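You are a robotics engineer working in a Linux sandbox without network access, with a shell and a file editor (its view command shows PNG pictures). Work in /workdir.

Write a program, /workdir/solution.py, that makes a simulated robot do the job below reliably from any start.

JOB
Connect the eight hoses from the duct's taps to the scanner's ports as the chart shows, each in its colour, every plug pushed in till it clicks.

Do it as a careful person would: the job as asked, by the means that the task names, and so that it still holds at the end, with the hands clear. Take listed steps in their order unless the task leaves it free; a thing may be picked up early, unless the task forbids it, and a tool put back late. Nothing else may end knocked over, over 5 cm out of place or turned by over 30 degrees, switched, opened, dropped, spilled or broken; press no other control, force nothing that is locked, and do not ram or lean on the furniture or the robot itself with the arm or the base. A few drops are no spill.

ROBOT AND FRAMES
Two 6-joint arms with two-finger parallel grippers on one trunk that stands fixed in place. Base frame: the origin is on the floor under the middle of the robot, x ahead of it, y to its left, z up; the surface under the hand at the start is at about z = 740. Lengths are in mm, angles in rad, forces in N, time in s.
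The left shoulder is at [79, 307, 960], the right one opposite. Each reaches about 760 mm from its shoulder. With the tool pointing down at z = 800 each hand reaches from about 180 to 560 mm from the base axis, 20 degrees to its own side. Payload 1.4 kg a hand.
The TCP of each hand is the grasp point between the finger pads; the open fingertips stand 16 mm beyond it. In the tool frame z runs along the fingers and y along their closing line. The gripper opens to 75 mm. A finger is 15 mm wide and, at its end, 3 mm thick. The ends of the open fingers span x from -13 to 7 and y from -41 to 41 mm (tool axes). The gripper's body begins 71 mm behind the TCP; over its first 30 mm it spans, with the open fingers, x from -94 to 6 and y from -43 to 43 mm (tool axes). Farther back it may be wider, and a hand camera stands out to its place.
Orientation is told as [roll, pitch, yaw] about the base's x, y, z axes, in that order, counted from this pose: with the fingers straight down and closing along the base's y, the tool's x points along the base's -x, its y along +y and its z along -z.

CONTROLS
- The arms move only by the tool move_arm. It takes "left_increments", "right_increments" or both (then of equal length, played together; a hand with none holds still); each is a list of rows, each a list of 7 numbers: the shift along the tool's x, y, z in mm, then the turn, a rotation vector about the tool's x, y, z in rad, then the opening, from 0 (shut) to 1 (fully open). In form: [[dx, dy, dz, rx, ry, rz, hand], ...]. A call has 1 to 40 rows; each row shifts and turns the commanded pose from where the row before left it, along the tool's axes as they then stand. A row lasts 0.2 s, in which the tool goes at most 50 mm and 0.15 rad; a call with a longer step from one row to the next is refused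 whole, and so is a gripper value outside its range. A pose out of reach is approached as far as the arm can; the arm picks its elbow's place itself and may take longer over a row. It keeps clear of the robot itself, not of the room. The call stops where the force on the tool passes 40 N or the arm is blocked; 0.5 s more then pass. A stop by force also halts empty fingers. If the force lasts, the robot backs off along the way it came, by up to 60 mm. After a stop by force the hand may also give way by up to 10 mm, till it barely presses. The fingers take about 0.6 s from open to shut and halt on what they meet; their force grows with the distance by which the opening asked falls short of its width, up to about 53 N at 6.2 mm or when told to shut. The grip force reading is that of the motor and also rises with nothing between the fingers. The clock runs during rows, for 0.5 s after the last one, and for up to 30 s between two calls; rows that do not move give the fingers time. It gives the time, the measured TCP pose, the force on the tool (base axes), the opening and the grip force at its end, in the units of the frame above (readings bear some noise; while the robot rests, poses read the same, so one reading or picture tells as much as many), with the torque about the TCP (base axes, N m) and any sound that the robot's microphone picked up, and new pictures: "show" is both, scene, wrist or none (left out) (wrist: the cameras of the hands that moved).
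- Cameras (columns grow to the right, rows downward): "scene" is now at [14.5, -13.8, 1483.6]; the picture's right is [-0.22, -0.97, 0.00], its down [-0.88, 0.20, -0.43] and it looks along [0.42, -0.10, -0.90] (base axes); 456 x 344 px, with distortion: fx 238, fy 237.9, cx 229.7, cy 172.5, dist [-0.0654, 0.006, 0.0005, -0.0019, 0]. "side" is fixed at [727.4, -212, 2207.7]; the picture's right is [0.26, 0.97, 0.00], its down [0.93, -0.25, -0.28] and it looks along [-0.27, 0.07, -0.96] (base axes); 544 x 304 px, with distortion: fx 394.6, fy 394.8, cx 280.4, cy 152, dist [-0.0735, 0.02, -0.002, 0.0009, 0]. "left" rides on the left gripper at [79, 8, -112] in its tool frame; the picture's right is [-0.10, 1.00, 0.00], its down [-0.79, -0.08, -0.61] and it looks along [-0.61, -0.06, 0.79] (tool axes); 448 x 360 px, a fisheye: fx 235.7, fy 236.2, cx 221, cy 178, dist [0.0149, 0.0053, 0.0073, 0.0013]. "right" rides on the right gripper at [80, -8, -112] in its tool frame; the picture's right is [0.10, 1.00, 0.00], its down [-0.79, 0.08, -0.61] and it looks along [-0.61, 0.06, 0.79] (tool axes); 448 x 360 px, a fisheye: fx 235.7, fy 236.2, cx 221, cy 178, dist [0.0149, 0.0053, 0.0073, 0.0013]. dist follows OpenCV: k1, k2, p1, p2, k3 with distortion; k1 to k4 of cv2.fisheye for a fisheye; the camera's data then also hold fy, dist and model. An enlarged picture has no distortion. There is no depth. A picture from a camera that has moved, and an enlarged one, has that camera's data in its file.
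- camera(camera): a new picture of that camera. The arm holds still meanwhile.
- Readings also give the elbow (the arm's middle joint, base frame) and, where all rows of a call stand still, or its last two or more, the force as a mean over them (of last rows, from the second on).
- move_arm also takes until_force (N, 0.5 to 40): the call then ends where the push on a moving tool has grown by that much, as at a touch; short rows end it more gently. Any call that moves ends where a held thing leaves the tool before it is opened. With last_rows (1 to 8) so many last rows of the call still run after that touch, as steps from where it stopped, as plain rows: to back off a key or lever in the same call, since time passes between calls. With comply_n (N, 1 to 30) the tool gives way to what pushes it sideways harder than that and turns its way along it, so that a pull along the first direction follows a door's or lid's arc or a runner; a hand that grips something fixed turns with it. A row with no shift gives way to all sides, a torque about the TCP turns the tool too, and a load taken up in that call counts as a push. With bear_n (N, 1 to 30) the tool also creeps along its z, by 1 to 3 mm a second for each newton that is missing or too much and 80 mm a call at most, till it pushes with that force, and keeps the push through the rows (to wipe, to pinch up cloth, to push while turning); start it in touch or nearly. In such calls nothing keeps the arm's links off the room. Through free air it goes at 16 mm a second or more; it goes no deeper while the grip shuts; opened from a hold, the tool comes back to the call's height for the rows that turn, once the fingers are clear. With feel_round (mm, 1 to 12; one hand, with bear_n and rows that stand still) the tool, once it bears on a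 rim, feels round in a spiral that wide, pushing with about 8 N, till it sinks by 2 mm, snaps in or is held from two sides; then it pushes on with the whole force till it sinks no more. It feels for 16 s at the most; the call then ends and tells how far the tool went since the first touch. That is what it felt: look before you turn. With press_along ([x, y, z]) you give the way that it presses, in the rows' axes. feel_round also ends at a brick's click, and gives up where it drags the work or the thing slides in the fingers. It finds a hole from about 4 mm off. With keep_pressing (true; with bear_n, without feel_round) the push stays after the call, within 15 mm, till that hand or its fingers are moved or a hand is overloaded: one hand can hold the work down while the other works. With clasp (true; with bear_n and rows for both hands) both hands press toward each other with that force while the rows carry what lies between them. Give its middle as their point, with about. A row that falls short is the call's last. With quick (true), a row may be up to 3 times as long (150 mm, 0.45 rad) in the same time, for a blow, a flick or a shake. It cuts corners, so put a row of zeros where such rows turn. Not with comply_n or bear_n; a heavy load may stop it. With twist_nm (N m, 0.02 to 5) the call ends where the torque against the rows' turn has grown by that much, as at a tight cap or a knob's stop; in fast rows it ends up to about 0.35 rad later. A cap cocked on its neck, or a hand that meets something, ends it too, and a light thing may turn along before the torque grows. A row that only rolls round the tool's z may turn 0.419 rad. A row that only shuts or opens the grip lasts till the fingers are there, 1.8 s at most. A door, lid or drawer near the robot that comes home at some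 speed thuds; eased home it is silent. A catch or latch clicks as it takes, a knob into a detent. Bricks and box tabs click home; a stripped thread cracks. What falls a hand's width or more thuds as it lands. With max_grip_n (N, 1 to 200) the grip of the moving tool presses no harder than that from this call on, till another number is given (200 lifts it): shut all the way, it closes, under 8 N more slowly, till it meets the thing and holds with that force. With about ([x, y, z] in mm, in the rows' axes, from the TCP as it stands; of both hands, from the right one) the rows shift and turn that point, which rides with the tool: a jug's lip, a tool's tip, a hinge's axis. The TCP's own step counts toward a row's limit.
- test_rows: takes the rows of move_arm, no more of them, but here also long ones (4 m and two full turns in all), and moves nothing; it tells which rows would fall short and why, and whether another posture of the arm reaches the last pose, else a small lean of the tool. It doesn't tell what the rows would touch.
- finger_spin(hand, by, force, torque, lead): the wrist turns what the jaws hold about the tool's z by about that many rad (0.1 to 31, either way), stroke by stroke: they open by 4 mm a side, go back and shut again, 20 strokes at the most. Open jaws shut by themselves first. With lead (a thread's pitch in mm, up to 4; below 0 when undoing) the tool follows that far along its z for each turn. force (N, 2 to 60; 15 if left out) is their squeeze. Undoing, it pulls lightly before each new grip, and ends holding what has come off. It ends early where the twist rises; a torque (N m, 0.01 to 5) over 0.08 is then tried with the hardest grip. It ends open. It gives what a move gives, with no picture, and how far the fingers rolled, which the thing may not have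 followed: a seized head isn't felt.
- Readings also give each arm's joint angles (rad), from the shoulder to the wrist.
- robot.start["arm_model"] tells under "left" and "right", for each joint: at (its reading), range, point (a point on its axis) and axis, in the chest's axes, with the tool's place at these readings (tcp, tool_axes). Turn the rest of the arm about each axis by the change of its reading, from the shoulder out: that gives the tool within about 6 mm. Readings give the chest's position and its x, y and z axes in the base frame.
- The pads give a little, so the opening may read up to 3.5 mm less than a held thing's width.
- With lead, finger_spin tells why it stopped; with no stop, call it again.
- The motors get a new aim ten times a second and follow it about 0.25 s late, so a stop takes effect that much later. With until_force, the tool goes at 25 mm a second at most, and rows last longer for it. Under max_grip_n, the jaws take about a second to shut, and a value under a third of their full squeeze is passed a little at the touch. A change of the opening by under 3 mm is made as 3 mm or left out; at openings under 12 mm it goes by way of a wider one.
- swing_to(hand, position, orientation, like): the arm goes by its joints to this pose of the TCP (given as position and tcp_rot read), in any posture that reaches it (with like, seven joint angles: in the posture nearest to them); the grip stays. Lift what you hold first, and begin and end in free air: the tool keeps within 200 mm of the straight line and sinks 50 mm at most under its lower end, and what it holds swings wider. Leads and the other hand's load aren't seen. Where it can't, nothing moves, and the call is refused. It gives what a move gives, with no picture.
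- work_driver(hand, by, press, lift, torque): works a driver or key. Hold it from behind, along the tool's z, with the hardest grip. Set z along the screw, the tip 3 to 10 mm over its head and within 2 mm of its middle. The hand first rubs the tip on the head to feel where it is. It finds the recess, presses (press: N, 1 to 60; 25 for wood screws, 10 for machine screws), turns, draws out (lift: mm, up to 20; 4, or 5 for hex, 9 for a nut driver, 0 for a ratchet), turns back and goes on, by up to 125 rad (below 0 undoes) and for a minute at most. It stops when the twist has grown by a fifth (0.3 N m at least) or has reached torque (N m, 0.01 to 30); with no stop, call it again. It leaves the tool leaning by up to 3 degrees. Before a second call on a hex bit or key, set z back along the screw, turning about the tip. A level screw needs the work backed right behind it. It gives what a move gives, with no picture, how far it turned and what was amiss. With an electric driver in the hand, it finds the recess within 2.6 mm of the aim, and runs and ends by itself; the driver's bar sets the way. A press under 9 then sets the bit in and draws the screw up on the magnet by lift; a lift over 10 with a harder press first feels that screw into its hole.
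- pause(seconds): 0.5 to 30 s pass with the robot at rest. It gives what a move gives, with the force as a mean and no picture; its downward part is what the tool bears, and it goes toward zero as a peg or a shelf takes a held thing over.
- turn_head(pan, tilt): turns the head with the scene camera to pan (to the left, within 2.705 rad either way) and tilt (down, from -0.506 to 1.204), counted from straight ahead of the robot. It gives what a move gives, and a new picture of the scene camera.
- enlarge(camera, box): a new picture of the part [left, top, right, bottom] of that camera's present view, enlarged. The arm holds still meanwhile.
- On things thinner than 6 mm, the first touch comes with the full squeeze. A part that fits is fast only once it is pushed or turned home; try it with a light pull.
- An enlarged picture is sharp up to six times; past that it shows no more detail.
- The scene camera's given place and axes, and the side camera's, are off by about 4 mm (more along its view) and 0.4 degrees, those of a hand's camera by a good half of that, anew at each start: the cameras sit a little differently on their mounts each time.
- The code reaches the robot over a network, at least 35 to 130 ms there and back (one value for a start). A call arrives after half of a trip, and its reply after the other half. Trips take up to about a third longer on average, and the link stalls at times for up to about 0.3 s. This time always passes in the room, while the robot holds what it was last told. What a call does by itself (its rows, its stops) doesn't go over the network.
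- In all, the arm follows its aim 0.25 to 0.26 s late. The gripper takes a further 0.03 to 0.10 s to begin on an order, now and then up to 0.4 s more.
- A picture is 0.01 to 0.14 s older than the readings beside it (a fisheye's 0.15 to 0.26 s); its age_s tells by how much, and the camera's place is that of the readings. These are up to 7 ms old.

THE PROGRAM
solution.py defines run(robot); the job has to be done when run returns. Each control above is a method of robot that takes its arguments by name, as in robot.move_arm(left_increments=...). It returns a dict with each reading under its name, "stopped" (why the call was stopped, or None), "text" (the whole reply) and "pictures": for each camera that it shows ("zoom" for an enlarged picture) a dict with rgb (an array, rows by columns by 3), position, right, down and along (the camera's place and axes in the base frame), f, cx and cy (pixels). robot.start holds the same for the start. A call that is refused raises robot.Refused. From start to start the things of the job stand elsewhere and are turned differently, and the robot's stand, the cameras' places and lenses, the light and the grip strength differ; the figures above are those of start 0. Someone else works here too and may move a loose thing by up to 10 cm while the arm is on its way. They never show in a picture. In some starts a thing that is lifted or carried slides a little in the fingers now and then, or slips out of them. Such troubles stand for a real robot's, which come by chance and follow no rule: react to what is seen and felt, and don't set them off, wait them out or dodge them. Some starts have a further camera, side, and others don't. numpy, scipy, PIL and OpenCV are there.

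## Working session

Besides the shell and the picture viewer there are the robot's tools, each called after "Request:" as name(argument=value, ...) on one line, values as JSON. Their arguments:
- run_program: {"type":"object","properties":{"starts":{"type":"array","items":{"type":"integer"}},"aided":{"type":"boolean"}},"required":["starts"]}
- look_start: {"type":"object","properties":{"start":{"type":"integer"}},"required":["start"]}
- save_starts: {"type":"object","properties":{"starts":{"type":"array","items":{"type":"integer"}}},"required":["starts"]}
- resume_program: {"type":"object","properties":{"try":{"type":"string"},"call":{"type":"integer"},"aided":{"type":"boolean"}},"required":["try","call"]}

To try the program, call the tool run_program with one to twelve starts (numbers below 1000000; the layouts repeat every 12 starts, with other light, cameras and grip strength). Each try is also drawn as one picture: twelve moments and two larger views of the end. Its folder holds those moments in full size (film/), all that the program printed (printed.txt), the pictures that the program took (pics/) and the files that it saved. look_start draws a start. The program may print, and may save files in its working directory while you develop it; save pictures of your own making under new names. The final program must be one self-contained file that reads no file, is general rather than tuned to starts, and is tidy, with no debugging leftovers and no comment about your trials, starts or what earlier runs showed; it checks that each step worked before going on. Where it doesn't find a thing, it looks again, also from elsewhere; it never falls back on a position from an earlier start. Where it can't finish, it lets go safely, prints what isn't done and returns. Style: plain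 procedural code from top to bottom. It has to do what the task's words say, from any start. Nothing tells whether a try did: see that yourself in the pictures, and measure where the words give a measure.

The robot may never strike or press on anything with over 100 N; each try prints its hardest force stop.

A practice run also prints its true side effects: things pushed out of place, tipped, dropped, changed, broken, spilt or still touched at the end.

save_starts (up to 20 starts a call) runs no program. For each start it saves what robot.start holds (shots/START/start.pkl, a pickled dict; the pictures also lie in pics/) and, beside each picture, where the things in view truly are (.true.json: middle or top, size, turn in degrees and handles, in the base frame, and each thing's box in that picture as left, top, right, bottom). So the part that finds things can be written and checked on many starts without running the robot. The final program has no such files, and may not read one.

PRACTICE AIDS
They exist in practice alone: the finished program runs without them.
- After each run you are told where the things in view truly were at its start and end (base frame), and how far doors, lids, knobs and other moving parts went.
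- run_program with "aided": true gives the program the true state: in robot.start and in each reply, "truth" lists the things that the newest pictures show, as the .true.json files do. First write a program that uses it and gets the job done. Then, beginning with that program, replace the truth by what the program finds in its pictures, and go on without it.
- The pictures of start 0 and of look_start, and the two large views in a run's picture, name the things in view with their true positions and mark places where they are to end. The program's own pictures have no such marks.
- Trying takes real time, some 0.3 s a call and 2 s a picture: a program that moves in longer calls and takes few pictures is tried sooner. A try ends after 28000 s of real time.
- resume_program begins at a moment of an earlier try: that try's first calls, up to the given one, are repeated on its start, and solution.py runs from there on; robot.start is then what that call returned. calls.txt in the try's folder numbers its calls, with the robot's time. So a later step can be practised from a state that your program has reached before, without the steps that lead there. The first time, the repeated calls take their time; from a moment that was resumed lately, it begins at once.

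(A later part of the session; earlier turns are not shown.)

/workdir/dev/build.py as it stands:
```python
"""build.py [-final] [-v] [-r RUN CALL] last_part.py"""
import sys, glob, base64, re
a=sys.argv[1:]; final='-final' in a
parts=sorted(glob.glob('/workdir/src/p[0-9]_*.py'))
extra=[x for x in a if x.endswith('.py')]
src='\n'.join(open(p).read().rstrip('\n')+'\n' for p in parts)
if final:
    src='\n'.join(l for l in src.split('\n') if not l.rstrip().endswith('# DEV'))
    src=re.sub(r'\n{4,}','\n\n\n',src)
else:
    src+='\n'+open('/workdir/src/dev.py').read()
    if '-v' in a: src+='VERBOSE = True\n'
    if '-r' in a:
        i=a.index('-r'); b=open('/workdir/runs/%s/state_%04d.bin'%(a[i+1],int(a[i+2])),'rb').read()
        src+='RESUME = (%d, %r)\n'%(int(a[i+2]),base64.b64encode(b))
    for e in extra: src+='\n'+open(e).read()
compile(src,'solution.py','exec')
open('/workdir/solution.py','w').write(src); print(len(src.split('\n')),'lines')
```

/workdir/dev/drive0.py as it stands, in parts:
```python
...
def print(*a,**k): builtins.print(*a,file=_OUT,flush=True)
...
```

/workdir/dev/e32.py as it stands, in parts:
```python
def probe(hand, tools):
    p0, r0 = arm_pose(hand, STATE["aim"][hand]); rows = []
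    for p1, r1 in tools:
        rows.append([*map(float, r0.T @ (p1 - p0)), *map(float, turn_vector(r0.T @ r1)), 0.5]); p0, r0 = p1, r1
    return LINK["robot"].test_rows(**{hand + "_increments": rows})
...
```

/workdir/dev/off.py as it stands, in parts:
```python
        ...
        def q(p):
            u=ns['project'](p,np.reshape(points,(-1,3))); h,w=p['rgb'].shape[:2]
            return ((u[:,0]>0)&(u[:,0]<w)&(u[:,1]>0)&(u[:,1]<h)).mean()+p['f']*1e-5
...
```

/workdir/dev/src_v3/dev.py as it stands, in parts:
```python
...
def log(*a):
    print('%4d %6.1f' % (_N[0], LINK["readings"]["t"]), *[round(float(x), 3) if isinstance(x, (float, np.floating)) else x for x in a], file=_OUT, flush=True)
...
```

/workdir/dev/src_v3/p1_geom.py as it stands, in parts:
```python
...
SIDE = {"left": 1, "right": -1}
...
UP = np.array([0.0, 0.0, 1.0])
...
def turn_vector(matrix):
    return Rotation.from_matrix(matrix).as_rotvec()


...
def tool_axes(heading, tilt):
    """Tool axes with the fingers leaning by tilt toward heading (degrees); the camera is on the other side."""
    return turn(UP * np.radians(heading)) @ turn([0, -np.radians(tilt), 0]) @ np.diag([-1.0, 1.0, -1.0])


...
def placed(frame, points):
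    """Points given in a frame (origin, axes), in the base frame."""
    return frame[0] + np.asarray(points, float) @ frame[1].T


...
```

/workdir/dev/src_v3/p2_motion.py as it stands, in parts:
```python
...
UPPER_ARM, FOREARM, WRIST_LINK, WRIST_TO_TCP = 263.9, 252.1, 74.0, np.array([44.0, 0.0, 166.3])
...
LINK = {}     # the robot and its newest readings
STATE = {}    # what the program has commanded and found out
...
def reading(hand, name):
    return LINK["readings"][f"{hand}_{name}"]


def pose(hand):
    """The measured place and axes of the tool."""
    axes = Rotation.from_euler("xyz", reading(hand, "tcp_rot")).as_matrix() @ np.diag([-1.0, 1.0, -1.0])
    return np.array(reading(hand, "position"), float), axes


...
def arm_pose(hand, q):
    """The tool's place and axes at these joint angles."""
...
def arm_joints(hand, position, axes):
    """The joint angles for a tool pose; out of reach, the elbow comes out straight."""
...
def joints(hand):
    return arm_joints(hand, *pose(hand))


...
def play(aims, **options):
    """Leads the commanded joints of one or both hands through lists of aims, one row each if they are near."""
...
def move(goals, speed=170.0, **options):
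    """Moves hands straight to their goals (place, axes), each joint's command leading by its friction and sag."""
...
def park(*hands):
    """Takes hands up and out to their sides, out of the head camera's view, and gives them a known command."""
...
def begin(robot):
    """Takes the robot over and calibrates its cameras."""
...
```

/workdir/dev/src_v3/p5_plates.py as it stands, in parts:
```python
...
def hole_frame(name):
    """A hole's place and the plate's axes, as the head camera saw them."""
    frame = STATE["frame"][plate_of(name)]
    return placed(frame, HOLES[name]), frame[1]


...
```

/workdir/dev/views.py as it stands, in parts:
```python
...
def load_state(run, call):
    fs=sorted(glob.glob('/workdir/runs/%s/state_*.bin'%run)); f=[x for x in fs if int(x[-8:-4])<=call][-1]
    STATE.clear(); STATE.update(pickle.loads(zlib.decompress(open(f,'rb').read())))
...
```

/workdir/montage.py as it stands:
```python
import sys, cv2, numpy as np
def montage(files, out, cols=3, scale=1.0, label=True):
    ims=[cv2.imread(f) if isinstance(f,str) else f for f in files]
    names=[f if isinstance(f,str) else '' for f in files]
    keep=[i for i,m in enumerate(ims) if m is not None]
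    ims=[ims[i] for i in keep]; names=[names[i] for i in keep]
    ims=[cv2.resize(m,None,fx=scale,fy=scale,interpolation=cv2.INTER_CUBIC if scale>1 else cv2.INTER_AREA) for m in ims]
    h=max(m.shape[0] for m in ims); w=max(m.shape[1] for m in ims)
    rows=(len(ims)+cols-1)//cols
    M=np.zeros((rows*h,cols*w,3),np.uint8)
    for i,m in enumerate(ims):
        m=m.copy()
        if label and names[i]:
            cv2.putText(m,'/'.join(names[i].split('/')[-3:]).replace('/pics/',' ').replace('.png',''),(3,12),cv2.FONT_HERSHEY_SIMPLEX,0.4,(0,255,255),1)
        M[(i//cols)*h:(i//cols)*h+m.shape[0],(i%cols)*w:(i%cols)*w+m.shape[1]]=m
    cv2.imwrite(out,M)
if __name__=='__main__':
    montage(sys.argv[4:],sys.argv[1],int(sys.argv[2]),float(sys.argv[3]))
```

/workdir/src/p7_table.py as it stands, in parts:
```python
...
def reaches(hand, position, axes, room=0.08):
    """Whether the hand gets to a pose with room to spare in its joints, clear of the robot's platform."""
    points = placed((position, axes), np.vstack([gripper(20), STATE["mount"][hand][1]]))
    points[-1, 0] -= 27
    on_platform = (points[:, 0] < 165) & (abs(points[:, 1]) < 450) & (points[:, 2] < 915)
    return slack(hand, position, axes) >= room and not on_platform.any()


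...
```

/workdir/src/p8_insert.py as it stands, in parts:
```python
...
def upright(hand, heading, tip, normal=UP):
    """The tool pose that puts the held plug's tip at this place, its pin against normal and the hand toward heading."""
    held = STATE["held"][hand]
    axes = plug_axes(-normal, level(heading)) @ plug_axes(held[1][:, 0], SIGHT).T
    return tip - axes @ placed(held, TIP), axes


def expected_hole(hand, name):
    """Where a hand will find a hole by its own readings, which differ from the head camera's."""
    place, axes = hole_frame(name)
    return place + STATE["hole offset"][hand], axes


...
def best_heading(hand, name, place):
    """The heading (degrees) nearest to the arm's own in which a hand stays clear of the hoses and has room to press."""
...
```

Request:
run_program(starts=[37,46,42,45,40,44])

```text
start 37: the program ran to its end; ended at 93 s after 88 calls; force stops 0; side effects: none; picture: runs/051_start37/film.png
truly, at the start (base frame, mm): red test hose middle [323.0, 267.0, 744.0]; red hose plug middle [306.0, 166.0, 747.0], turned -178.0 degrees; red hose plug middle [348.0, 167.0, 747.0], turned -178.0 degrees; red test hose middle [431.0, 150.0, 748.0]; red hose plug middle [451.0, 53.0, 747.0], turned -163.0 degrees; red hose plug middle [492.0, 65.0, 747.0], turned -163.0 degrees; red test hose middle [465.0, 238.0, 744.0]; red hose plug middle [420.0, 146.0, 747.0], turned 166.0 degrees; red hose plug middle [461.0, 136.0, 747.0], turned 166.0 degrees; red test hose middle [696.0, 234.0, 744.0]; red hose plug middle [644.0, 145.0, 747.0], turned 161.0 degrees; red hose plug middle [683.0, 132.0, 747.0], turned 161.0 degrees; blue test hose middle [315.0, -522.0, 746.0]; blue hose plug middle [296.0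, -422.0, 747.0], turned 0.0 degrees; blue hose plug middle [329.0, -421.0, 747.0], turned 3.0 degrees; blue test hose middle [366.0, -503.0, 744.0]
truly, at the end (base frame, mm): red test hose middle [323.0, 267.0, 744.0]; red hose plug middle [306.0, 166.0, 747.0], turned -178.0 degrees; red hose plug middle [348.0, 167.0, 747.0], turned -178.0 degrees; red test hose middle [431.0, 150.0, 748.0]; red hose plug middle [451.0, 53.0, 747.0], turned -163.0 degrees; red hose plug middle [492.0, 65.0, 747.0], turned -163.0 degrees; red test hose middle [465.0, 238.0, 744.0]; red hose plug middle [420.0, 146.0, 747.0], turned 166.0 degrees; red hose plug middle [461.0, 136.0, 747.0], turned 167.0 degrees; red test hose middle [421.0, 290.0, 745.0]; red hose plug middle [377.0, 192.0, 747.0], turned 172.0 degrees; red hose plug middle [475.0, 190.0, 754.0], turned -161.0 degrees; blue test hose middle [315.0, -522.0, 746.0]; blue hose plug middle [296.0, -422.0, 747.0], turned 0.0 degrees; blue hose plug middle [329.0, -421.0, 747.0], turned 3.0 degrees; blue test hose middle [366.0, -503.0, 744.0]

start 46: the program ran to its end; ended at 87 s after 79 calls; force stops 0; side effects: none; picture: runs/051_start46/film.png
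truly, at the start (base frame, mm): red test hose middle [354.0, 208.0, 744.0]; red hose plug middle [292.0, 126.0, 747.0], turned 155.0 degrees; red hose plug middle [330.0, 108.0, 747.0], turned 155.0 degrees; red test hose middle [440.0, 205.0, 744.0]; red hose plug middle [451.0, 104.0, 747.0], turned -165.0 degrees; red hose plug middle [492.0, 115.0, 747.0], turned -165.0 degrees; red test hose middle [478.0, 297.0, 744.0]; red hose plug middle [473.0, 194.0, 747.0], turned -171.0 degrees; red hose plug middle [515.0, 201.0, 747.0], turned -171.0 degrees; red test hose middle [672.0, 297.0, 744.0]; red hose plug middle [620.0, 208.0, 747.0], turned 162.0 degrees; red hose plug middle [660.0, 195.0, 747.0], turned 162.0 degrees; blue test hose middle [324.0, -531.0, 745.0]; blue hose plug middle [305.0, -429.0, 747.0], turned 0.0 degrees; blue hose plug middle [354.0, -432.0, 747.0], turned -5.0 degrees; blue test hose middle [507.0, -394.0, 744.0]
truly, at the end (base frame, mm): red test hose middle [354.0, 208.0, 744.0]; red hose plug middle [292.0, 126.0, 747.0], turned 155.0 degrees; red hose plug middle [330.0, 108.0, 747.0], turned 155.0 degrees; red test hose middle [440.0, 205.0, 744.0]; red hose plug middle [451.0, 104.0, 747.0], turned -165.0 degrees; red hose plug middle [492.0, 115.0, 747.0], turned -165.0 degrees; red test hose middle [478.0, 297.0, 744.0]; red hose plug middle [473.0, 194.0, 747.0], turned -171.0 degrees; red hose plug middle [515.0, 201.0, 747.0], turned -170.0 degrees; red test hose middle [415.0, 362.0, 746.0]; red hose plug middle [384.0, 259.0, 752.0], turned 179.0 degrees; red hose plug middle [486.0, 274.0, 747.0], turned -151.0 degrees; blue test hose middle [324.0, -531.0, 745.0]; blue hose plug middle [305.0, -429.0, 747.0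], turned 0.0 degrees; blue hose plug middle [354.0, -432.0, 747.0], turned -5.0 degrees; blue test hose middle [506.0, -393.0, 744.0]

start 42: the program ran to its end; ended at 50 s after 52 calls; force stops 0; side effects: none; picture: runs/051_start42/film.png
truly, at the start (base frame, mm): red test hose middle [303.0, 443.0, 744.0]; red hose plug middle [297.0, 340.0, 747.0], turned -171.0 degrees; red hose plug middle [339.0, 346.0, 747.0], turned -171.0 degrees; red test hose middle [426.0, 326.0, 744.0]; red hose plug middle [461.0, 230.0, 747.0], turned -148.0 degrees; red hose plug middle [497.0, 252.0, 747.0], turned -148.0 degrees; red test hose middle [488.0, 448.0, 744.0]; red hose plug middle [476.0, 346.0, 747.0], turned -175.0 degrees; red hose plug middle [517.0, 350.0, 747.0], turned -175.0 degrees; red test hose middle [574.0, 366.0, 744.0]; red hose plug middle [637.0, 285.0, 747.0], turned -154.0 degrees; blue test hose middle [320.0, -392.0, 745.0]; blue hose plug middle [304.0, -290.0, 747.0], turned -2.0 degrees; blue hose plug middle [349.0, -293.0, 747.0], turned -4.0 degrees; blue test hose middle [367.0, -350.0, 744.0]; blue hose plug middle [398.0, -251.0, 747.0], turned -30.0 degrees
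truly, at the end (base frame, mm): red test hose middle [303.0, 443.0, 744.0]; red hose plug middle [297.0, 340.0, 747.0], turned -171.0 degrees; red hose plug middle [339.0, 346.0, 747.0], turned -171.0 degrees; red test hose middle [426.0, 326.0, 744.0]; red hose plug middle [461.0, 230.0, 747.0], turned -148.0 degrees; red hose plug middle [497.0, 252.0, 747.0], turned -148.0 degrees; red test hose middle [488.0, 448.0, 744.0]; red hose plug middle [476.0, 346.0, 747.0], turned -175.0 degrees; red hose plug middle [517.0, 350.0, 747.0], turned -175.0 degrees; red test hose middle [574.0, 366.0, 744.0]; red hose plug middle [637.0, 285.0, 747.0], turned -154.0 degrees; blue test hose middle [320.0, -392.0, 745.0]; blue hose plug middle [304.0, -290.0, 747.0], turned -2.0 degrees; blue hose plug middle [349.0, -293.0, 747.0], turned -4.0 degrees; blue test hose middle [366.0, -349.0, 744.0]; blue hose plug middle [398.0, -251.0, 747.0], turned -30.0 degrees

start 45: the program ran to its end; ended at 50 s after 52 calls; force stops 0; side effects: none; picture: runs/051_start45/film.png
truly, at the start (base frame, mm): red test hose middle [294.0, 406.0, 744.0]; red hose plug middle [300.0, 303.0, 747.0], turned -165.0 degrees; red hose plug middle [341.0, 314.0, 747.0], turned -165.0 degrees; red test hose middle [413.0, 427.0, 744.0]; red hose plug middle [401.0, 325.0, 747.0], turned -175.0 degrees; red hose plug middle [443.0, 329.0, 747.0], turned -175.0 degrees; red test hose middle [533.0, 333.0, 748.0]; red hose plug middle [467.0, 262.0, 748.0], turned -48.0 degrees; red hose plug middle [495.0, 241.0, 747.0], turned -18.0 degrees; red test hose middle [579.0, 315.0, 744.0]; red hose plug middle [622.0, 224.0, 747.0], turned -142.0 degrees; red hose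 plug middle [656.0, 244.0, 747.0], turned -143.0 degrees; blue test hose middle [373.0, -323.0, 744.0]; blue hose plug middle [308.0, -244.0, 747.0], turned 29.0 degrees; blue hose plug middle [344.0, -224.0, 747.0], turned 28.0 degrees; blue test hose middle [409.0, -424.0, 746.0]
truly, at the end (base frame, mm): red test hose middle [294.0, 406.0, 744.0]; red hose plug middle [300.0, 303.0, 747.0], turned -165.0 degrees; red hose plug middle [341.0, 314.0, 747.0], turned -165.0 degrees; red test hose middle [413.0, 427.0, 744.0]; red hose plug middle [401.0, 325.0, 747.0], turned -175.0 degrees; red hose plug middle [443.0, 329.0, 747.0], turned -175.0 degrees; red test hose middle [533.0, 333.0, 748.0]; red hose plug middle [467.0, 262.0, 748.0], turned -48.0 degrees; red hose plug middle [495.0, 241.0, 747.0], turned -18.0 degrees; red test hose middle [579.0, 315.0, 744.0]; red hose plug middle [622.0, 224.0, 747.0], turned -142.0 degrees; red hose plug middle [656.0, 244.0, 747.0], turned -143.0 degrees; blue test hose middle [373.0, -323.0, 744.0]; blue hose plug middle [308.0, -244.0, 747.0], turned 29.0 degrees; blue hose plug middle [344.0, -224.0, 747.0], turned 28.0 degrees; blue test hose middle [409.0, -424.0, 746.0]

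start 40: the program ran to its end; ended at 89 s after 79 calls; force stops 0; side effects: none; picture: runs/051_start40/film.png
truly, at the start (base frame, mm): red test hose middle [457.0, 271.0, 745.0]; red hose plug middle [406.0, 182.0, 747.0], turned 162.0 degrees; red hose plug middle [446.0, 168.0, 747.0], turned 163.0 degrees; red test hose middle [298.0, 310.0, 744.0]; red hose plug middle [279.0, 209.0, 747.0], turned -179.0 degrees; red hose plug middle [321.0, 210.0, 747.0], turned -179.0 degrees; red test hose middle [499.0, 329.0, 744.0]; red hose plug middle [488.0, 227.0, 747.0], turned -174.0 degrees; red hose plug middle [532.0, 232.0, 747.0], turned -173.0 degrees; red test hose middle [646.0, 301.0, 744.0]; red hose plug middle [637.0, 199.0, 747.0], turned -173.0 degrees; red hose plug middle [679.0, 204.0, 747.0], turned -173.0 degrees; blue test hose middle [276.0, -393.0, 744.0]; blue hose plug middle [312.0, -297.0, 747.0], turned -32.0 degrees; blue hose plug middle [348.0, -319.0, 747.0], turned -32.0 degrees; blue test hose middle [389.0, -457.0, 744.0]
truly, at the end (base frame, mm): red test hose middle [437.0, 274.0, 745.0]; red hose plug middle [405.0, 178.0, 747.0], turned 176.0 degrees; red hose plug middle [445.0, 170.0, 747.0], turned 173.0 degrees; red test hose middle [298.0, 310.0, 744.0]; red hose plug middle [279.0, 209.0, 747.0], turned -179.0 degrees; red hose plug middle [321.0, 210.0, 747.0], turned -179.0 degrees; red test hose middle [460.0, 339.0, 744.0]; red hose plug middle [468.0, 236.0, 747.0], turned -166.0 degrees; red hose plug middle [495.0, 245.0, 747.0], turned -172.0 degrees; red test hose middle [375.0, 430.0, 747.0]; red hose plug middle [284.0, 453.0, 747.0], turned 86.0 degrees; red hose plug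 middle [286.0, 479.0, 748.0], turned 53.0 degrees; blue test hose middle [276.0, -393.0, 744.0]; blue hose plug middle [312.0, -297.0, 747.0], turned -32.0 degrees; blue hose plug middle [348.0, -319.0, 747.0], turned -32.0 degrees; blue test hose middle [391.0, -457.0, 744.0]

start 44: the program ran to its end; ended at 745 s after 471 calls; force stops 0; side effects: none; picture: runs/051_start44/film.png
truly, at the start (base frame, mm): red test hose middle [343.0, 268.0, 744.0]; red hose plug middle [354.0, 166.0, 747.0], turned -161.0 degrees; red hose plug middle [394.0, 180.0, 747.0], turned -162.0 degrees; red test hose middle [275.0, 331.0, 744.0]; red hose plug middle [233.0, 238.0, 747.0], turned 167.0 degrees; red hose plug middle [272.0, 227.0, 747.0], turned 169.0 degrees; red test hose middle [425.0, 356.0, 744.0]; red hose plug middle [390.0, 259.0, 747.0], turned 172.0 degrees; red hose plug middle [432.0, 253.0, 747.0], turned 172.0 degrees; red test hose middle [530.0, 309.0, 744.0]; red hose plug middle [538.0, 206.0, 747.0], turned -163.0 degrees; red hose plug middle [578.0, 218.0, 747.0], turned -163.0 degrees; blue test hose middle [189.0, -433.0, 744.0]; blue hose plug middle [189.0, -331.0, 747.0], turned -12.0 degrees; blue hose plug middle [230.0, -339.0, 747.0], turned -12.0 degrees; blue test hose middle [293.0, -434.0, 744.0]
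truly, at the end (base frame, mm): red test hose middle [362.0, -11.0, 904.0]; red hose plug middle [455.0, 45.0, 856.0], turned 55.0 degrees; red hose plug middle [288.0, -70.0, 791.0], turned -63.0 degrees; red test hose middle [275.0, 331.0, 744.0]; red hose plug middle [233.0, 238.0, 747.0], turned 167.0 degrees; red hose plug middle [272.0, 227.0, 747.0], turned 169.0 degrees; red test hose middle [378.0, 19.0, 862.0]; red hose plug middle [287.0, 55.0, 790.0], turned -4.0 degrees; red hose plug middle [455.0, 5.0, 856.0], turned 40.0 degrees; red test hose middle [530.0, 309.0, 744.0]; red hose plug middle [538.0, 206.0, 747.0], turned -163.0 degrees; red hose plug middle [578.0, 218.0, 747.0], turned -163.0 degrees; blue test hose middle [189.0, -433.0, 744.0]; blue hose plug middle [189.0, -331.0, 747.0], turned -12.0 degrees; blue hose plug middle [230.0, -339.0, 747.0], turned -12.0 degrees; blue test hose middle [519.0, -541.0, 764.0]
blue hose from G to 8: an arm was held up
blue hose from G to 8: an arm was held up
blue hose from G to 8: the hanging plug does not come between the fingers
```

```bash
cd /workdir && for s in 37 46 42 45 40; do echo "== $s"; grep "hose at\|pinched\|TROUBLE\|!!\|far" runs/051_start$s/out.txt | uniq -f2 | cut -c1-200; done; python3 dev/sum.py runs/051_start44; grep -n "light\|tilted\|press\|SEAT\|standing\|depth" runs/051_start44/out.txt | cut -c1-200; python3 montage.py tmp/m.png 4 0.6 runs/051_start*/*_down.jpg
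```

```text
== 37
  18   11.0 far [ 677. -501.  747.]
  23   12.3 hose at [ 657. -523.  747.] 315 46 4.502
  31   24.8 pinched 1.7 [ 6.17 -2.76  3.63] elbow 0.62
  45   45.5 far [ 481. -517.  747.]
  50   47.8 far [682. 213. 747.]
  55   49.1 far [683. 213. 747.]
  55   49.1 hose at [669. 256. 747.] 405 46 3.035
  63   62.3 pinched 0.0 [ 0.84 -1.08 -8.1 ] elbow 0.582
  72   72.5 pinched 2.0 [ 1.02  1.18 -5.33] elbow 0.562
  86   91.3 far [435. 219. 747.]
== 46
  18   12.5 far [ 634. -459.  747.]
  23   14.1 hose at [ 606. -524.  747.] 285 46 3.083
  31   26.2 pinched 3.6 [ 0.17 -0.47 -9.12] elbow 0.744
  45   46.9 far [ 393. -429.  747.]
  50   49.5 far [655. 272. 747.]
  55   51.2 hose at [635. 295. 747.] 405 38 2.455
  63   64.5 pinched 3.0 [2.22 4.08 2.48] elbow 0.513
  77   84.4 far [411. 256. 747.]
== 42
  18   12.1 far [ 677. -299.  747.]
  23   13.4 hose at [ 707. -318.  747.] 330 46 3.666
  31   26.3 pinched 1.9 [ 4.56  1.72 -4.94] elbow 0.429
  45   45.6 far [ 395. -319.  747.]
  50   47.8 far [566. 367. 747.]
== 45
  18   12.5 far [ 681. -359.  747.]
  23   13.8 hose at [ 671. -391.  747.] 315 46 2.032
  31   26.2 pinched 2.1 [-4.62 -5.14  3.05] elbow 0.749
  45   45.5 far [ 418. -353.  747.]
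  50   47.8 far [546. 316. 747.]
== 40
  18   11.1 far [ 715. -385.  747.]
  23   12.6 hose at [ 704. -415.  747.] 330 46 2.955
  31   25.8 pinched 3.1 [ 4.09  2.7  -7.84] elbow 0.635
  45   46.7 far [ 446. -423.  747.]
  50   49.2 far [640. 300. 747.]
  55   50.6 hose at [633. 367. 747.] 0 25 4.5
  63   62.3 pinched 3.1 [ 0.07 -0.36 -3.46] elbow 0.649
  77   87.0 far [413. 334. 747.]
## runs/051_start44
13 D2: Slllh Hhhh f0.5/0.22 D+ 2+ D@28 <tilted 21 56.0 [ 0.7 -1.8  5.3]> 2@34s
95 C5: Slllh Hhhhh f0.69/0.65 C+ 5+ C@28 <tilted 21 55.6 [-0.5 -0.6  3.1]> 5@34
183 G8: Slllh Hhhhh f0.37/0.61 G+ !241[an arm was held up]
248 G8:h Hhhh f0.52/0.43 G+ 8+ 8:14/4.4 8:20/4.2 !301[an arm was held up]
311 G8:h Hhhhh H-6h H-15h Hhhhh H72hhh H24h !368[the hanging plug does not come between the fingers]
376 G8: Slllh Hhhh f0.67/0.73 G+ 8+ G@28 <tilted 22 56.4 [ 1.4  0.5 -1. ]> 8@28s
65:  76   99.0   press 14
69:  78  101.7   press 14
73:  80  104.3   press 28
75:  81  106.9 SEAT left D 28
76:  86  114.3   light 6.2 13.6 21.09
77:  88  119.2 NOTE tilted 21 56.0 [ 0.7 -1.8  5.3]
79:  89  119.2   press 28
82:  91  123.1   depth 9.378
83:  91  123.1   press 34
85:  92  125.7 SEAT right 2 34s
139: 164  232.2   press 14
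143: 166  235.0   press 14
147: 168  237.6   press 28
149: 169  240.2 SEAT left C 28
150: 174  247.8   light 6.7 13.6 20.954
151: 176  252.7 NOTE tilted 21 55.6 [-0.5 -0.6  3.1]
153: 177  252.7   press 28
156: 179  256.6   depth 9.62
157: 179  256.6   press 34
159: 180  259.3 SEAT right 5 34
256: 291  441.4   press 14
260: 293  444.2   press 14
265: 295  445.3   press 20
368: 446  698.5   press 14
372: 448  701.1   press 12
376: 450  703.7   press 28
378: 451  706.3 SEAT right G 28
379: 456  714.1   light 6.7 13.6 22.294
380: 458  719.0 NOTE tilted 22 56.4 [ 1.4  0.5 -1. ]
382: 459  719.0   press 28
384: 460  723.2 SEAT left 8 28s
```

View /workdir/tmp/m.png

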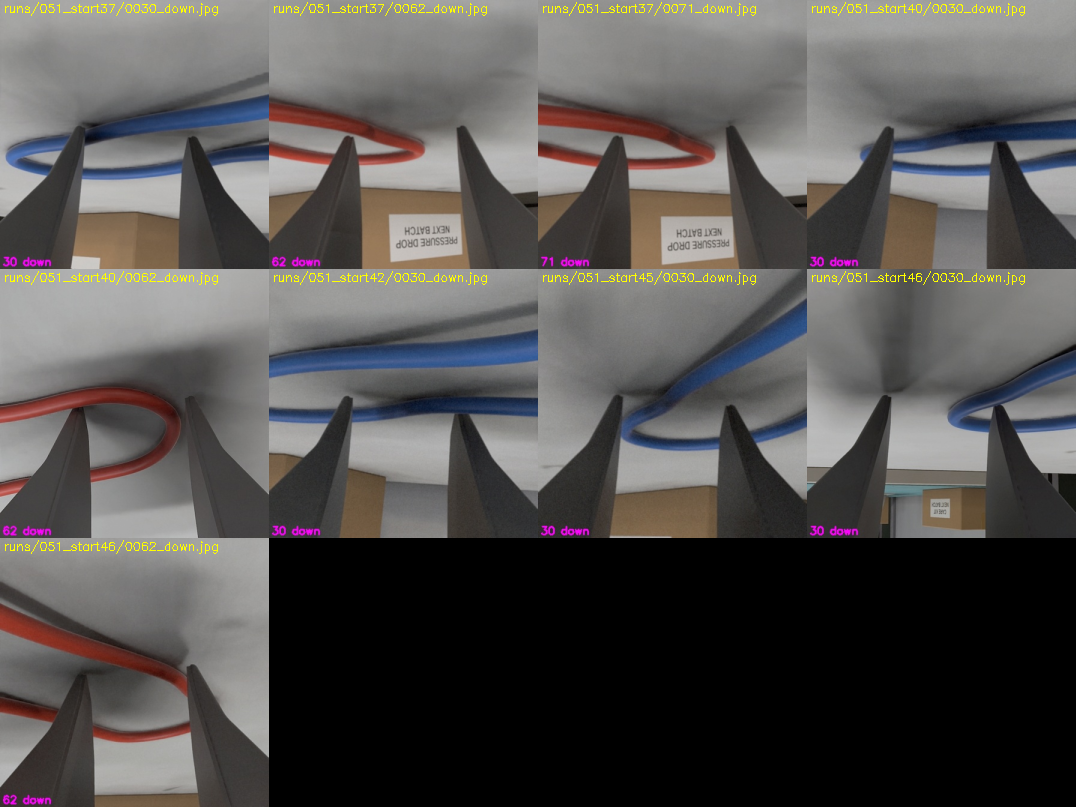

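```bash
cd /workdir && awk '$1>=222 && $1<=376' runs/051_start44/out.txt | grep -v "track\|slide" | cut -c1-250
```

```text
 222  334.0 held r [ 433.  -93. 1052.] pin 5.7 y -0.2 dep 13.6 th 55.3 side -0.3 roll -5 mis 0.06 q 0.91 w 14.8
 222  334.0 faults [np.float64(0.37), np.float64(0.61)]
 222  334.0 checkpoint
 224  342.9   move l [ 288. -197.  876.] err [ 6.9 -7.1 12.1] [-2.1 -0.8  0.6] sag [ 0  1 10 15 -6 -1] F [0.8, 0.5, 2.6]
 225  342.9 held r [ 450. -188.  913.] pin 5.5 y -0.3 dep 14.1 th 55.6 side 0.1 roll -7 mis 0.11 q 0.84 w 14.8
 226  342.9 find r G s 0.97 ahead -19.0 left -1.6 h 54.8 view -8.6 2.8 lean 2.5 off [  3.8  -6.1 -16. ] [ 0.8  4.4 -1.6]
 228  347.3 watch r G s 0.92 ahead -4.1 left 0.4 h 22.1 view 1.4 -1.1 lean 0.9 held [17.3  0.1 29.3]
 230  348.9 watch r G s 0.85 ahead 0.3 left 0.5 h 8.7 view 2.5 -1.6 lean 0.5 held [17.9  0.1 29.2]
 230  348.9 TRY r G ahead 0.3 left 0.5 h 8.7 skew 39 cam 43
 234  353.0 watch r G s 0.80 ahead -0.6 left -1.0 h -3.6 view -2.0 0.3 lean 2.4 held [18.2  0.4 28.4]
 234  353.0 ENTER right G 0 3.942 True
 235  353.0 held l [ 299. -207.  878.] pin 9.0 y -0.4 dep 5.4 th 55.2 side 0.6 roll 27 mis 0.05 q 0.90 w 13.3
 236  353.0 find l 8 s 0.99 ahead -8.6 left 17.8 h 59.0 view 7.8 16.6 lean 0.7 off [ -7.5 -20.7  13.4] [-2.2 -0.6 -0.5]
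 237  357.2   move l [ 277. -205.  848.] err [8.5 0.4 9.6] [-1.1 -1.1  2. ] sag [ -4   9  12  20 -27  -5] F [2.0, 0.4, 2.6]
 238  357.2 watch l 8 s 0.98 ahead -3.5 left 10.4 h 29.3 view 6.4 9.6 lean 2.0 held [24.9 -0.5 24.4]
 239  359.0   move l [ 275. -205.  835.] err [11.  -0.2 11.2] [-1.6 -1.4  1.9] sag [-15  19  12  30 -30  -6] F [3.7, 1.2, 2.9]
 240  359.0 watch l 8 s 0.97 ahead 0.3 left 11.7 h 18.1 view 7.8 10.5 lean 1.8 held [24.9 -0.5 24.2]
 241  359.0   !! move_arm ["left hand out of reach, approached as far as the arm can: row 2 (row 2: the arm would meet the robot's body; short by 9.0 mm and 0.017 rad)"]
 241  360.1   move l [ 274. -204.  834.] err [11.7 -0.4 10.6] [-1.3 -1.3  1.9] sag [-15  19  12  30 -30  -6] F [2.7, 0.1, 3.8]
 241  360.1 TROUBLE an arm was held up
 242  363.1   move l [ 286. -205. 1040.] err [ -1.7  -0.9 -24.1] [ 3.2  1.4 -0.7] sag [-15 -11  16  13 -24  -6] F [3.5, 1.0, 0.6]
 242  363.1   move r [ 450. -193. 1040.] err [ -8.4  -3.4 -12. ] [-0.9  2.1  0.3] sag [ -3   3 -17 -29   0 -15] F [-3.8, -0.6, -3.3]
 243  366.1   move l [ 367.  100. 1054.] err [ -9.5 -11.5 -14.3] [ 2.2  3.3 -3.6] sag [ 10 -30  30 -24 -13  11] F [-0.3, -1.1, -0.6]
 243  366.1   move r [ 421. -106. 1051.] err [ 6.3  1.8 10.3] [ 1.2 -1.7 -0.5] sag [ -1   3  -7 -11   0  -6] F [1.2, 0.5, -0.1]
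 244  370.6   move l [ 435.    5. 1295.] err [  1.9 -10.3  -8.7] [ 1.5  1.6 -1.1] sag [ 23 -30  30 -30 -16  30] F [-1.7, 1.2, -2.1]
 248  381.9   parked right [  3.  -0.   6. -10.  -0.  -2.]
 248  381.9 ====== ('G', '8', 'blue')
 248  381.9 checkpoint
 249  387.8   move l [ 435.    5. 1295.] err [ 7.7 -5.4 -9.2] [ 1.4  2.5 -0.3] sag [ 27 -30  30 -30 -16  30] F [1.4, -0.4, -0.2]
 251  392.3 hanging r [ 306.    1. 1013.] pin 18.9 y 36.6 dep 153.4 th 51.5 side 27.8 roll 12 mis 0.05 q 0.00 w 75.1
 251  392.3   hangs at [-39.   1. -12.] (87, 90, 0, 345)
 253  394.7 hanging r [ 308.    5. 1009.] pin 16.6 y -0.1 dep 70.1 th 45.1 side 26.4 roll 16 mis 0.04 q 0.84 w 75.1
 255  398.5 hanging r [ 310.   11. 1013.] pin 4.0 y 0.1 dep 41.0 th 57.1 side 0.6 roll 21 mis 0.04 q 0.88 w 42.0
 257  401.1 hanging r [ 308.   12. 1015.] pin 5.2 y 2.8 dep 10.8 th 54.9 side -0.4 roll 19 mis 0.05 q 0.78 w 42.0
 259  403.2 held r [ 310.   11. 1013.] pin 5.2 y -0.7 dep 10.1 th 55.5 side 0.1 roll -28 mis 0.07 q 0.85 w 13.3
 261  409.6 held l [ 374.   97. 1043.] pin 8.9 y 0.2 dep 5.1 th 55.2 side 0.2 roll -30 mis 0.08 q 0.88 w 13.0
 262  409.6 held r [ 430.  -96. 1046.] pin 5.3 y -0.4 dep 9.7 th 54.6 side 0.4 roll -27 mis 0.04 q 0.89 w 13.3
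 262  409.6 faults [np.float64(0.52), np.float64(0.43)]
 262  409.6 checkpoint
 265  417.5 held r [ 455. -182.  911.] pin 5.2 y -0.2 dep 9.8 th 53.9 side -0.0 roll -28 mis 0.09 q 0.84 w 13.3
 266  417.5 find r G s 0.97 ahead -10.5 left 1.4 h 52.9 view -0.3 0.4 lean 5.4 off [  3.   -4.3 -15.4] [ 0.7  4.3 -1.5]
 268  421.6 watch r G s 0.94 ahead -7.5 left 1.8 h 19.1 view -1.0 2.6 lean 1.1 held [19.6  0.1 25.4]
 270  423.1 watch r G s 0.87 ahead -0.1 left 0.6 h 6.6 view 1.8 -0.7 lean 0.1 held [18.8  0.1 26.2]
 270  423.1 TRY r G ahead -0.1 left 0.6 h 6.6 skew 38 cam 45
 275  427.8 watch r G s 0.83 ahead 1.4 left 0.7 h -3.6 view 0.7 0.5 lean 0.8 held [18.6 -0.3 26.3]
 275  427.8 ENTER right G 0 3.46 True
 276  427.8 held l [ 279. -206.  874.] pin 9.1 y 0.1 dep 5.3 th 55.2 side -0.2 roll -30 mis 0.07 q 0.90 w 12.8
 277  427.8 find l 8 s 0.99 ahead -18.1 left -1.6 h 54.4 view -6.4 1.0 lean 3.3 off [ -7.6 -21.2  14. ] [-2.7  0.  -1.2]
 279  432.3 watch l 8 s 0.98 ahead -10.3 left -1.6 h 16.1 view -5.9 0.1 lean 1.0 held [25.  -0.1 24.3]
 281  433.8 watch l 8 s 0.97 ahead -3.4 left -1.4 h 7.7 view -1.4 -1.0 lean 0.2 held [25.  -0.  24.2]
 282  435.0   nudge 4 7.4 got [0.8 0.1 0.  0.4 8.1 0.7]
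 283  435.0 watch l 8 s 0.97 ahead -3.5 left -0.2 h 7.8 view -1.1 0.2 lean 0.6 held [24.9 -0.3 24.3]
 283  435.0 TRY l 8 ahead -3.5 left -0.2 h 7.8 skew 16 cam 34
 290  440.4   !! move_arm ["left hand out of reach, approached as far as the arm can: row 2 (row 2: the arm would meet the robot's body; short by 7.0 mm and 0.017 rad)"]
 291  441.4 watch l 8 s 0.93 ahead -0.2 left -0.4 h -3.7 view -1.5 0.0 lean 0.9 held [25.1 -0.5 24.5]
 291  441.4 ENTER left 8 0 4.047 True
 291  441.4   press 14
 293  444.2 watch r G s 0.78 ahead 2.3 left 0.6 h -8.1 view 0.0 0.8 lean 0.4 held [19.7 -0.3 25.3]
 293  444.2 SEAL right G 14 8.021
 293  444.2   press 14
 294  444.2   !! move_arm ["left hand out of reach, approached as far as the arm can: row 1 (row 1: the arm would meet the robot's body; short by 42.0 mm and 0.105 rad)"]
 295  445.3 watch l 8 s 0.93 ahead -0.9 left -0.5 h -3.9 view -2.2 0.0 lean 1.2 held [25.3 -0.2 24.2]
 295  445.3 SEAL left 8 14 4.352
 295  445.3   press 20
 296  445.3   !! move_arm ["left hand out of reach, approached as far as the arm can: row 1 (row 1: the arm would meet the robot's body; short by 61.0 mm and 0.157 rad)"]
 297  446.3 watch l 8 s 0.94 ahead -0.8 left -0.2 h -3.7 view -2.0 0.3 lean 1.1 held [25.1 -0.1 24.3]
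 297  446.3 SEAL left 8 20 4.204
 298  448.5   move l [ 275. -204.  873.] err [ -8.2  21.4 -44.8] [ 8.2  2.9 -0.1] sag [  9 -30   7 -30  17  -2] F [-0.4, 0.5, -1.2]
 299  448.5 held l [ 270. -186.  819.] pin 8.7 y -0.2 dep 5.5 th 54.8 side -0.4 roll -30 mis 0.09 q 0.84 w 12.8
 300  448.5 find l 8 s 0.97 ahead -31.9 left -1.3 h 0.8 view -30.9 6.2 lean 9.4 off [ -8.  -21.9  14.2] [-3.2  0.1 -1.4]
 301  448.5   !! move_arm ["left hand out of reach, approached as far as the arm can: row 1 (row 1: the arm would meet the robot's body; short by 19.0 mm and 0.052 rad)"]
 301  451.5   move l [ 277. -205.  848.] err [-10.6  23.3 -20.5] [ 9.1  2.9 -0.3] sag [  9 -30   7 -30  17  -2] F [1.2, -1.3, -0.3]
 301  451.5 TROUBLE an arm was held up
 302  452.3   pull 6 1.032
 303  453.1   pull 10 1.659
 304  453.8   pull 14 39.939
 310  474.9   move l [ 190.  560. 1020.] err [13.6  0.3 17.4] [ 3.4 -1.7  0.7] sag [ 30 -13  30 -28 -30 -12] F [-0.6, -1.1, -1.4]
 311  475.6   parked left [ 7. 11.  5.  3. -8. -5.]
 311  475.6 ====== ('G', '8', 'blue')
 311  475.6 checkpoint
 314  486.1 hanging l [ 373.  -19. 1041.] pin -7.6 y 29.1 dep 168.0 th 54.6 side -12.9 roll 28 mis 0.05 q 0.00 w 74.8
 314  486.1   hangs at [ 28. -19.  16.] (87, 90, 0, 345)
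 316  489.4 hanging l [ 374.  -34. 1040.] pin 8.4 y 0.8 dep 84.8 th 52.8 side -15.4 roll -6 mis 0.04 q 0.87 w 74.8
 318  492.6 hanging l [ 378.  -42. 1040.] pin 5.9 y 5.2 dep 44.2 th 56.8 side -0.7 roll -9 mis 0.04 q 0.84 w 41.8
 321  495.4 hanging l [ 383.  -95. 1053.] pin -5.2 y 3.3 dep 62.1 th 48.0 side 4.1 roll 28 mis 0.05 q 0.00 w 41.8
 326  507.3 hanging l [356. -28. 926.] pin 114.8 y -61.6 dep 104.1 th 27.8 side 46.7 roll 10 mis 0.15 q 0.00 w 74.8
 326  507.3   hangs at [-74. -28. -99.] (-6, 34, 3, 430)
 334  519.8 hanging l [ 359.  -28. 1038.] pin -5.8 y -46.2 dep 91.6 th 62.9 side 11.8 roll -14 mis 0.17 q 0.00 w 74.8
 334  519.8   hangs at [-71. -28.  13.] (-15, 15, 2, 430)
 342  535.0 hanging l [ 374.  -19. 1042.] pin -7.9 y 26.0 dep 170.7 th 54.0 side -8.4 roll 24 mis 0.09 q 0.00 w 74.8
 342  535.0   hangs at [ 29. -19.  17.] (87, 90, 5, 345)
 344  537.8 hanging l [ 373.  -35. 1042.] pin 10.0 y 1.8 dep 86.2 th 58.0 side -13.3 roll 2 mis 0.08 q 0.85 w 74.8
 346  540.3 hanging l [ 370.  -36. 1041.] pin 8.8 y -5.0 dep 34.8 th 59.3 side -8.7 roll -4 mis 0.04 q 0.89 w 74.8
 349  542.7 hanging l [ 371.  -64. 1050.] pin 3.8 y -1.3 dep 37.4 th 57.4 side -4.8 roll 19 mis 0.05 q 0.00 w 74.8
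 354  552.6 hanging l [ 410.  -35. 1049.] pin -8.6 y -4.9 dep 182.8 th 55.7 side -6.9 roll 14 mis 0.10 q 0.00 w 74.8
 354  552.6   hangs at [ 10. -35.  24.] (72, 62, 4, 400)
 356  556.4 hanging l [ 422.  -52. 1046.] pin 12.8 y 3.4 dep 91.3 th 67.2 side -2.8 roll 17 mis 0.10 q 0.67 w 74.8
 358  559.0 hanging l [ 430.  -72. 1047.] pin 5.9 y 0.0 dep 56.9 th 55.7 side -8.4 roll 6 mis 0.07 q 0.84 w 74.8
 363  569.9 hanging l [ 372.  -34. 1049.] pin -11.6 y -52.7 dep 151.8 th 55.5 side -3.1 roll 29 mis 0.10 q 0.00 w 74.8
 363  569.9   hangs at [-38. -34.  24.] (24, 50, 4, 410)
 365  573.3 hanging l [ 389.  -59. 1049.] pin 7.9 y 1.0 dep 101.8 th 71.8 side 3.5 roll 13 mis 0.05 q 0.76 w 74.8
 366  573.3   !! move_arm ['left hand out of reach, approached as far as the arm can: row 4 (row 4: the arm would meet the other arm; short by 13.0 mm and 0.052 rad)']
 366  575.7   move l [ 368.  -35. 1062.] err [-8.9  9.9 -1.7] [-2.1 -1.4 -0.3] sag [  7  11 -15   7   2   1] F [-1.6, 1.4, -1.1]
 368  578.7 TROUBLE the hanging plug does not come between the fingers
 371  587.1   parked left [ 5.  6. -3.  2.  0. -6.]
 376  601.8 ====== ('G', '8', 'blue')
 376  601.8 checkpoint
```

```bash
cd /workdir && cat dev/e32.py; cat dev/views.py; cat runs/048*/out.txt | cut -c1-200 | tail -50
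```

```text
def probe(hand, tools):
    p0, r0 = arm_pose(hand, STATE["aim"][hand]); rows = []
    for p1, r1 in tools:
        rows.append([*map(float, r0.T @ (p1 - p0)), *map(float, turn_vector(r0.T @ r1)), 0.5]); p0, r0 = p1, r1
    return LINK["robot"].test_rows(**{hand + "_increments": rows})
def run(robot):
    import re
    begin(robot); out = []
    hand = "right"
    first = True
    for y in (-250, -320, -390, -460, -530):
        for heading, tilt in [(b + 180, -35) for b in (45, 64, 80, 100, 120)] + [(270, 10), (270, -10), (315, 10), (0, 10), (0, -10), (45, 10)]:
            axes = tool_axes(heading, tilt)
            for z in (755, 830):
                xs = np.arange(330, 150, -5.0)
                tools = [(np.array([340., y, 900]), axes)] + [(np.array([x, y, z]), axes) for x in xs]
                r = probe(hand, tools); t = r["text"]
                if first: print(t[:1500]); first = False
                out.append((y, heading, tilt, z, t))
    pickle.dump(out, open("probe.pkl", "wb"))
exec(open('/workdir/dev/off.py').read()); useall(globals()); devtools(globals())
import zlib, re
from dev.picof import picof
dev_choices=dev_pinch=dev_plug=dev_image=lambda *a: None
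def load_state(run, call):
    fs=sorted(glob.glob('/workdir/runs/%s/state_*.bin'%run)); f=[x for x in fs if int(x[-8:-4])<=call][-1]
    STATE.clear(); STATE.update(pickle.loads(zlib.decompress(open(f,'rb').read())))
def load_view(run, call, hand, colour):
    global turn_head, close_up
    load_state(run, call); pics=[balanced('scene',loadpic(picof(run,c))) for c in range(call-4,call+1)]
    turn_head=lambda *a: pics.pop(0); close_up=lambda *a: pics.pop(0)
    return survey(hand,colour)
def surveys(run):
    out=[]; row=None
    for l in open('/workdir/runs/%s/out.txt'%run):
        if l[12:].startswith('======'): row=re.findall(r"'(\w+)'",l); first=True
        elif l[12:].startswith('choices') and first: out.append((int(l[:4]),row)); first=False
    return out
   2    2.8 mount left [ 0.13 -1.81  1.65] [0.94 1.   1.07]
   3    2.8 mount right [-1.68 -0.74  1.57] [0.95 0.99 1.07]
```

```bash
cd /workdir && python3 dev/build.py >/dev/null && cat > dev/o22.py <<'EOF'
exec(open('/workdir/dev/views.py').read())
for call,off in ((222,(-7.5,-20.7,13.4)),(262,(-7.6,-21.2,14.))):
    load_state('051_start44',call); hand='left'; name='8'
    print(STATE['held'][hand], STATE['hole offset'][hand], hole_frame(name)[0])
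    for place in (expected_hole(hand,name)[0], hole_frame(name)[0]+off):
        h=best_heading(hand,name,place); t=upright(hand,h,place+6.5*UP); q=arm_joints(hand,*t)
        print(call,h,t[0].round(),'cam',placed(t,STATE['mount'][hand][1]).round(),'wrist',(t[0]-t[1]@WRIST_TO_TCP).round(),q.round(2))
EOF
python3 dev/o22.py; python3 - <<'EOF'
import pickle,glob
o=pickle.load(open(glob.glob('/workdir/runs/048*/probe.pkl')[0],'rb'))
print(o[0][4][:1500])
EOF
```

```text
(array([ 3.52, -0.18, 10.1 ]), array([[ 0.82,  0.18, -0.54],
       [ 0.  ,  0.95,  0.32],
       [ 0.57, -0.26,  0.78]])) [  3.99 -10.84   7.19] [ 288.54 -190.67  780.  ]
222 -46 [ 288. -197.  828.] cam [198. -92. 827.] wrist [ 211. -117.  959.] [-1.22  0.69  1.56 -0.27  0.34  0.25]
222 -52 [ 277. -206.  834.] cam [199. -93. 834.] wrist [ 209. -118.  965.] [-1.23  0.68  1.55 -0.27  0.26  0.19]
(array([4.27, 0.18, 9.29]), array([[ 0.82,  0.29, -0.49],
       [ 0.  ,  0.86,  0.51],
       [ 0.57, -0.42,  0.71]])) [ -7.53 -20.73  13.45] [ 288.54 -190.67  780.  ]
262 -52 [ 278. -207.  834.] cam [199. -94. 834.] wrist [ 210. -119.  965.] [-1.23  0.68  1.55 -0.27  0.26  0.19]
262 -52 [ 278. -208.  835.] cam [199. -95. 834.] wrist [ 209. -120.  966.] [-1.23  0.68  1.55 -0.27  0.26  0.19]
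right hand would fall short: row 1, 2, 3, 4, 5, 6, 7, 8, 9, 10, 11, 12, 13, 14, 15, 16, 17, 18, 19, 20, 21, 22, 23, 24, 25, 26, 27, 28, 29, 30, 31, 32, 33, 34, 35, 36, 37 (row 1: joint 6 at its end (1 is at the shoulder); short by 9.0 mm and 0.105 rad; no clear posture reaches the last pose from here)
```

```bash
cd /workdir && cat > dev/e35.py <<'EOF'
def probe(hand, tools):
    p0, r0 = arm_pose(hand, STATE["aim"][hand]); rows = []
    for p1, r1 in tools:
        rows.append([*map(float, r0.T @ (p1 - p0)), *map(float, turn_vector(r0.T @ r1)), 0.2]); p0, r0 = p1, r1
    return LINK["robot"].test_rows(**{hand + "_increments": rows})
def run(robot):
    import re
    begin(robot); park(*SIDE); out = []
    hand = "left"
    move({hand: (np.array([400., 100, 1020]), tool_axes(-40, 35))})
    move({hand: (np.array([340., -150, 950]), tool_axes(-50, 35))})
    for y in (-100, -205, -255):
        for z in (800, 830, 880):
            for tilt in (35, 22, 50):
                for heading in (-30, -45, -60, -75):
                    axes = tool_axes(heading, tilt)
                    xs = np.arange(330, 178, -4.0)
                    tools = [(np.array([340., y, z + 20]), axes)] + [(np.array([x, y, z]), axes) for x in xs]
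                    t = probe(hand, tools)["text"]; m = re.search(r"\(row (\d+): ([^;]*);", t)
                    out.append((y, z, tilt, heading, t))
                    if m:
                        k = int(m.group(1)) - 1; tl = tools[k]
                        log(y, z, tilt, heading, "x", tl[0][0], "cam", placed(tl, STATE["mount"][hand][1]).round(), "wrist", (tl[0] - tl[1] @ WRIST_TO_TCP).round(), m.group(2), "model", reaches(hand, *tl, 0))
                    else: log(y, z, tilt, heading, t[:80])
    pickle.dump(out, open("probe.pkl", "wb"))
    # what is the command after a fall-short?
    move({hand: (np.array([310., -205, 850]), tool_axes(-52, 35))}); log("before", pose(hand)[0], np.round(1000 * (STATE["aim"][hand] - joints(hand))))
    for dx in (-60, -90):
        q = arm_joints(hand, np.array([310. + dx, -205, 850]), tool_axes(-52, 35))
        r = play({hand: [q, q, q]}, quick=True); log("after", r["stopped"], pose(hand)[0], r["text"][-300:])
        play({hand: [STATE["aim"][hand]] * 3}); log("still", pose(hand)[0])
        move({hand: (np.array([330., -205, 870]), tool_axes(-52, 35))}); log("back", pose(hand)[0], np.round(1000 * (STATE["aim"][hand] - joints(hand))))
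        position, axes = pose(hand)
        angles = Rotation.from_matrix(axes @ np.diag([-1.0, 1.0, -1.0])).as_euler("xyz")
        r = call("swing_to", hand=hand, position=position.tolist(), orientation=angles.tolist(), like=list(reading(hand, "joint angles")))
        STATE["aim"][hand] = arm_joints(hand, position, axes); log("swung", pose(hand)[0] - position, np.round(1000 * (STATE["aim"][hand] - joints(hand))))
        move({hand: (np.array([310., -205, 850]), tool_axes(-52, 35))}); log("again", pose(hand)[0], np.round(1000 * (STATE["aim"][hand] - joints(hand))))
    park(hand)
EOF
python3 dev/build.py dev/e35.py
```

```text
1963 lines
```

Request:
run_program(starts=[47])

```text
start 47: the program ran to its end; ended at 44 s after 131 calls; force stops 0; side effects: none; picture: runs/052_start47/film.png
truly, at the start (base frame, mm): red test hose middle [379.0, 439.0, 744.0]; red hose plug middle [371.0, 337.0, 747.0], turned -173.0 degrees; red hose plug middle [412.0, 342.0, 747.0], turned -173.0 degrees; red test hose middle [461.0, 373.0, 745.0]; red hose plug middle [415.0, 280.0, 747.0], turned 167.0 degrees; red hose plug middle [463.0, 270.0, 747.0], turned 169.0 degrees; red test hose middle [549.0, 285.0, 749.0]; red hose plug middle [514.0, 185.0, 747.0], turned -172.0 degrees; red hose plug middle [556.0, 191.0, 747.0], turned -172.0 degrees; red test hose middle [516.0, 362.0, 745.0]; red hose plug middle [550.0, 265.0, 747.0], turned -147.0 degrees; red hose plug middle [591.0, 290.0, 747.0], turned -146.0 degrees; blue test hose middle [352.0, -345.0, 744.0]; blue hose plug middle [345.0, -243.0, 747.0], turned -8.0 degrees; blue hose plug middle [386.0, -248.0, 747.0], turned -8.0 degrees; blue test hose middle [446.0, -393.0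, 744.0]
truly, at the end (base frame, mm): red test hose middle [379.0, 439.0, 744.0]; red hose plug middle [371.0, 337.0, 747.0], turned -173.0 degrees; red hose plug middle [412.0, 342.0, 747.0], turned -173.0 degrees; red test hose middle [461.0, 373.0, 745.0]; red hose plug middle [415.0, 280.0, 747.0], turned 167.0 degrees; red hose plug middle [463.0, 270.0, 747.0], turned 169.0 degrees; red test hose middle [549.0, 285.0, 749.0]; red hose plug middle [514.0, 185.0, 747.0], turned -172.0 degrees; red hose plug middle [556.0, 191.0, 747.0], turned -172.0 degrees; red test hose middle [516.0, 362.0, 745.0]; red hose plug middle [550.0, 265.0, 747.0], turned -147.0 degrees; red hose plug middle [591.0, 290.0, 747.0], turned -146.0 degrees; blue test hose middle [352.0, -345.0, 744.0]; blue hose plug middle [345.0, -243.0, 747.0], turned -8.0 degrees; blue hose plug middle [386.0, -248.0, 747.0], turned -8.0 degrees; blue test hose middle [446.0, -393.0, 744.0]
```

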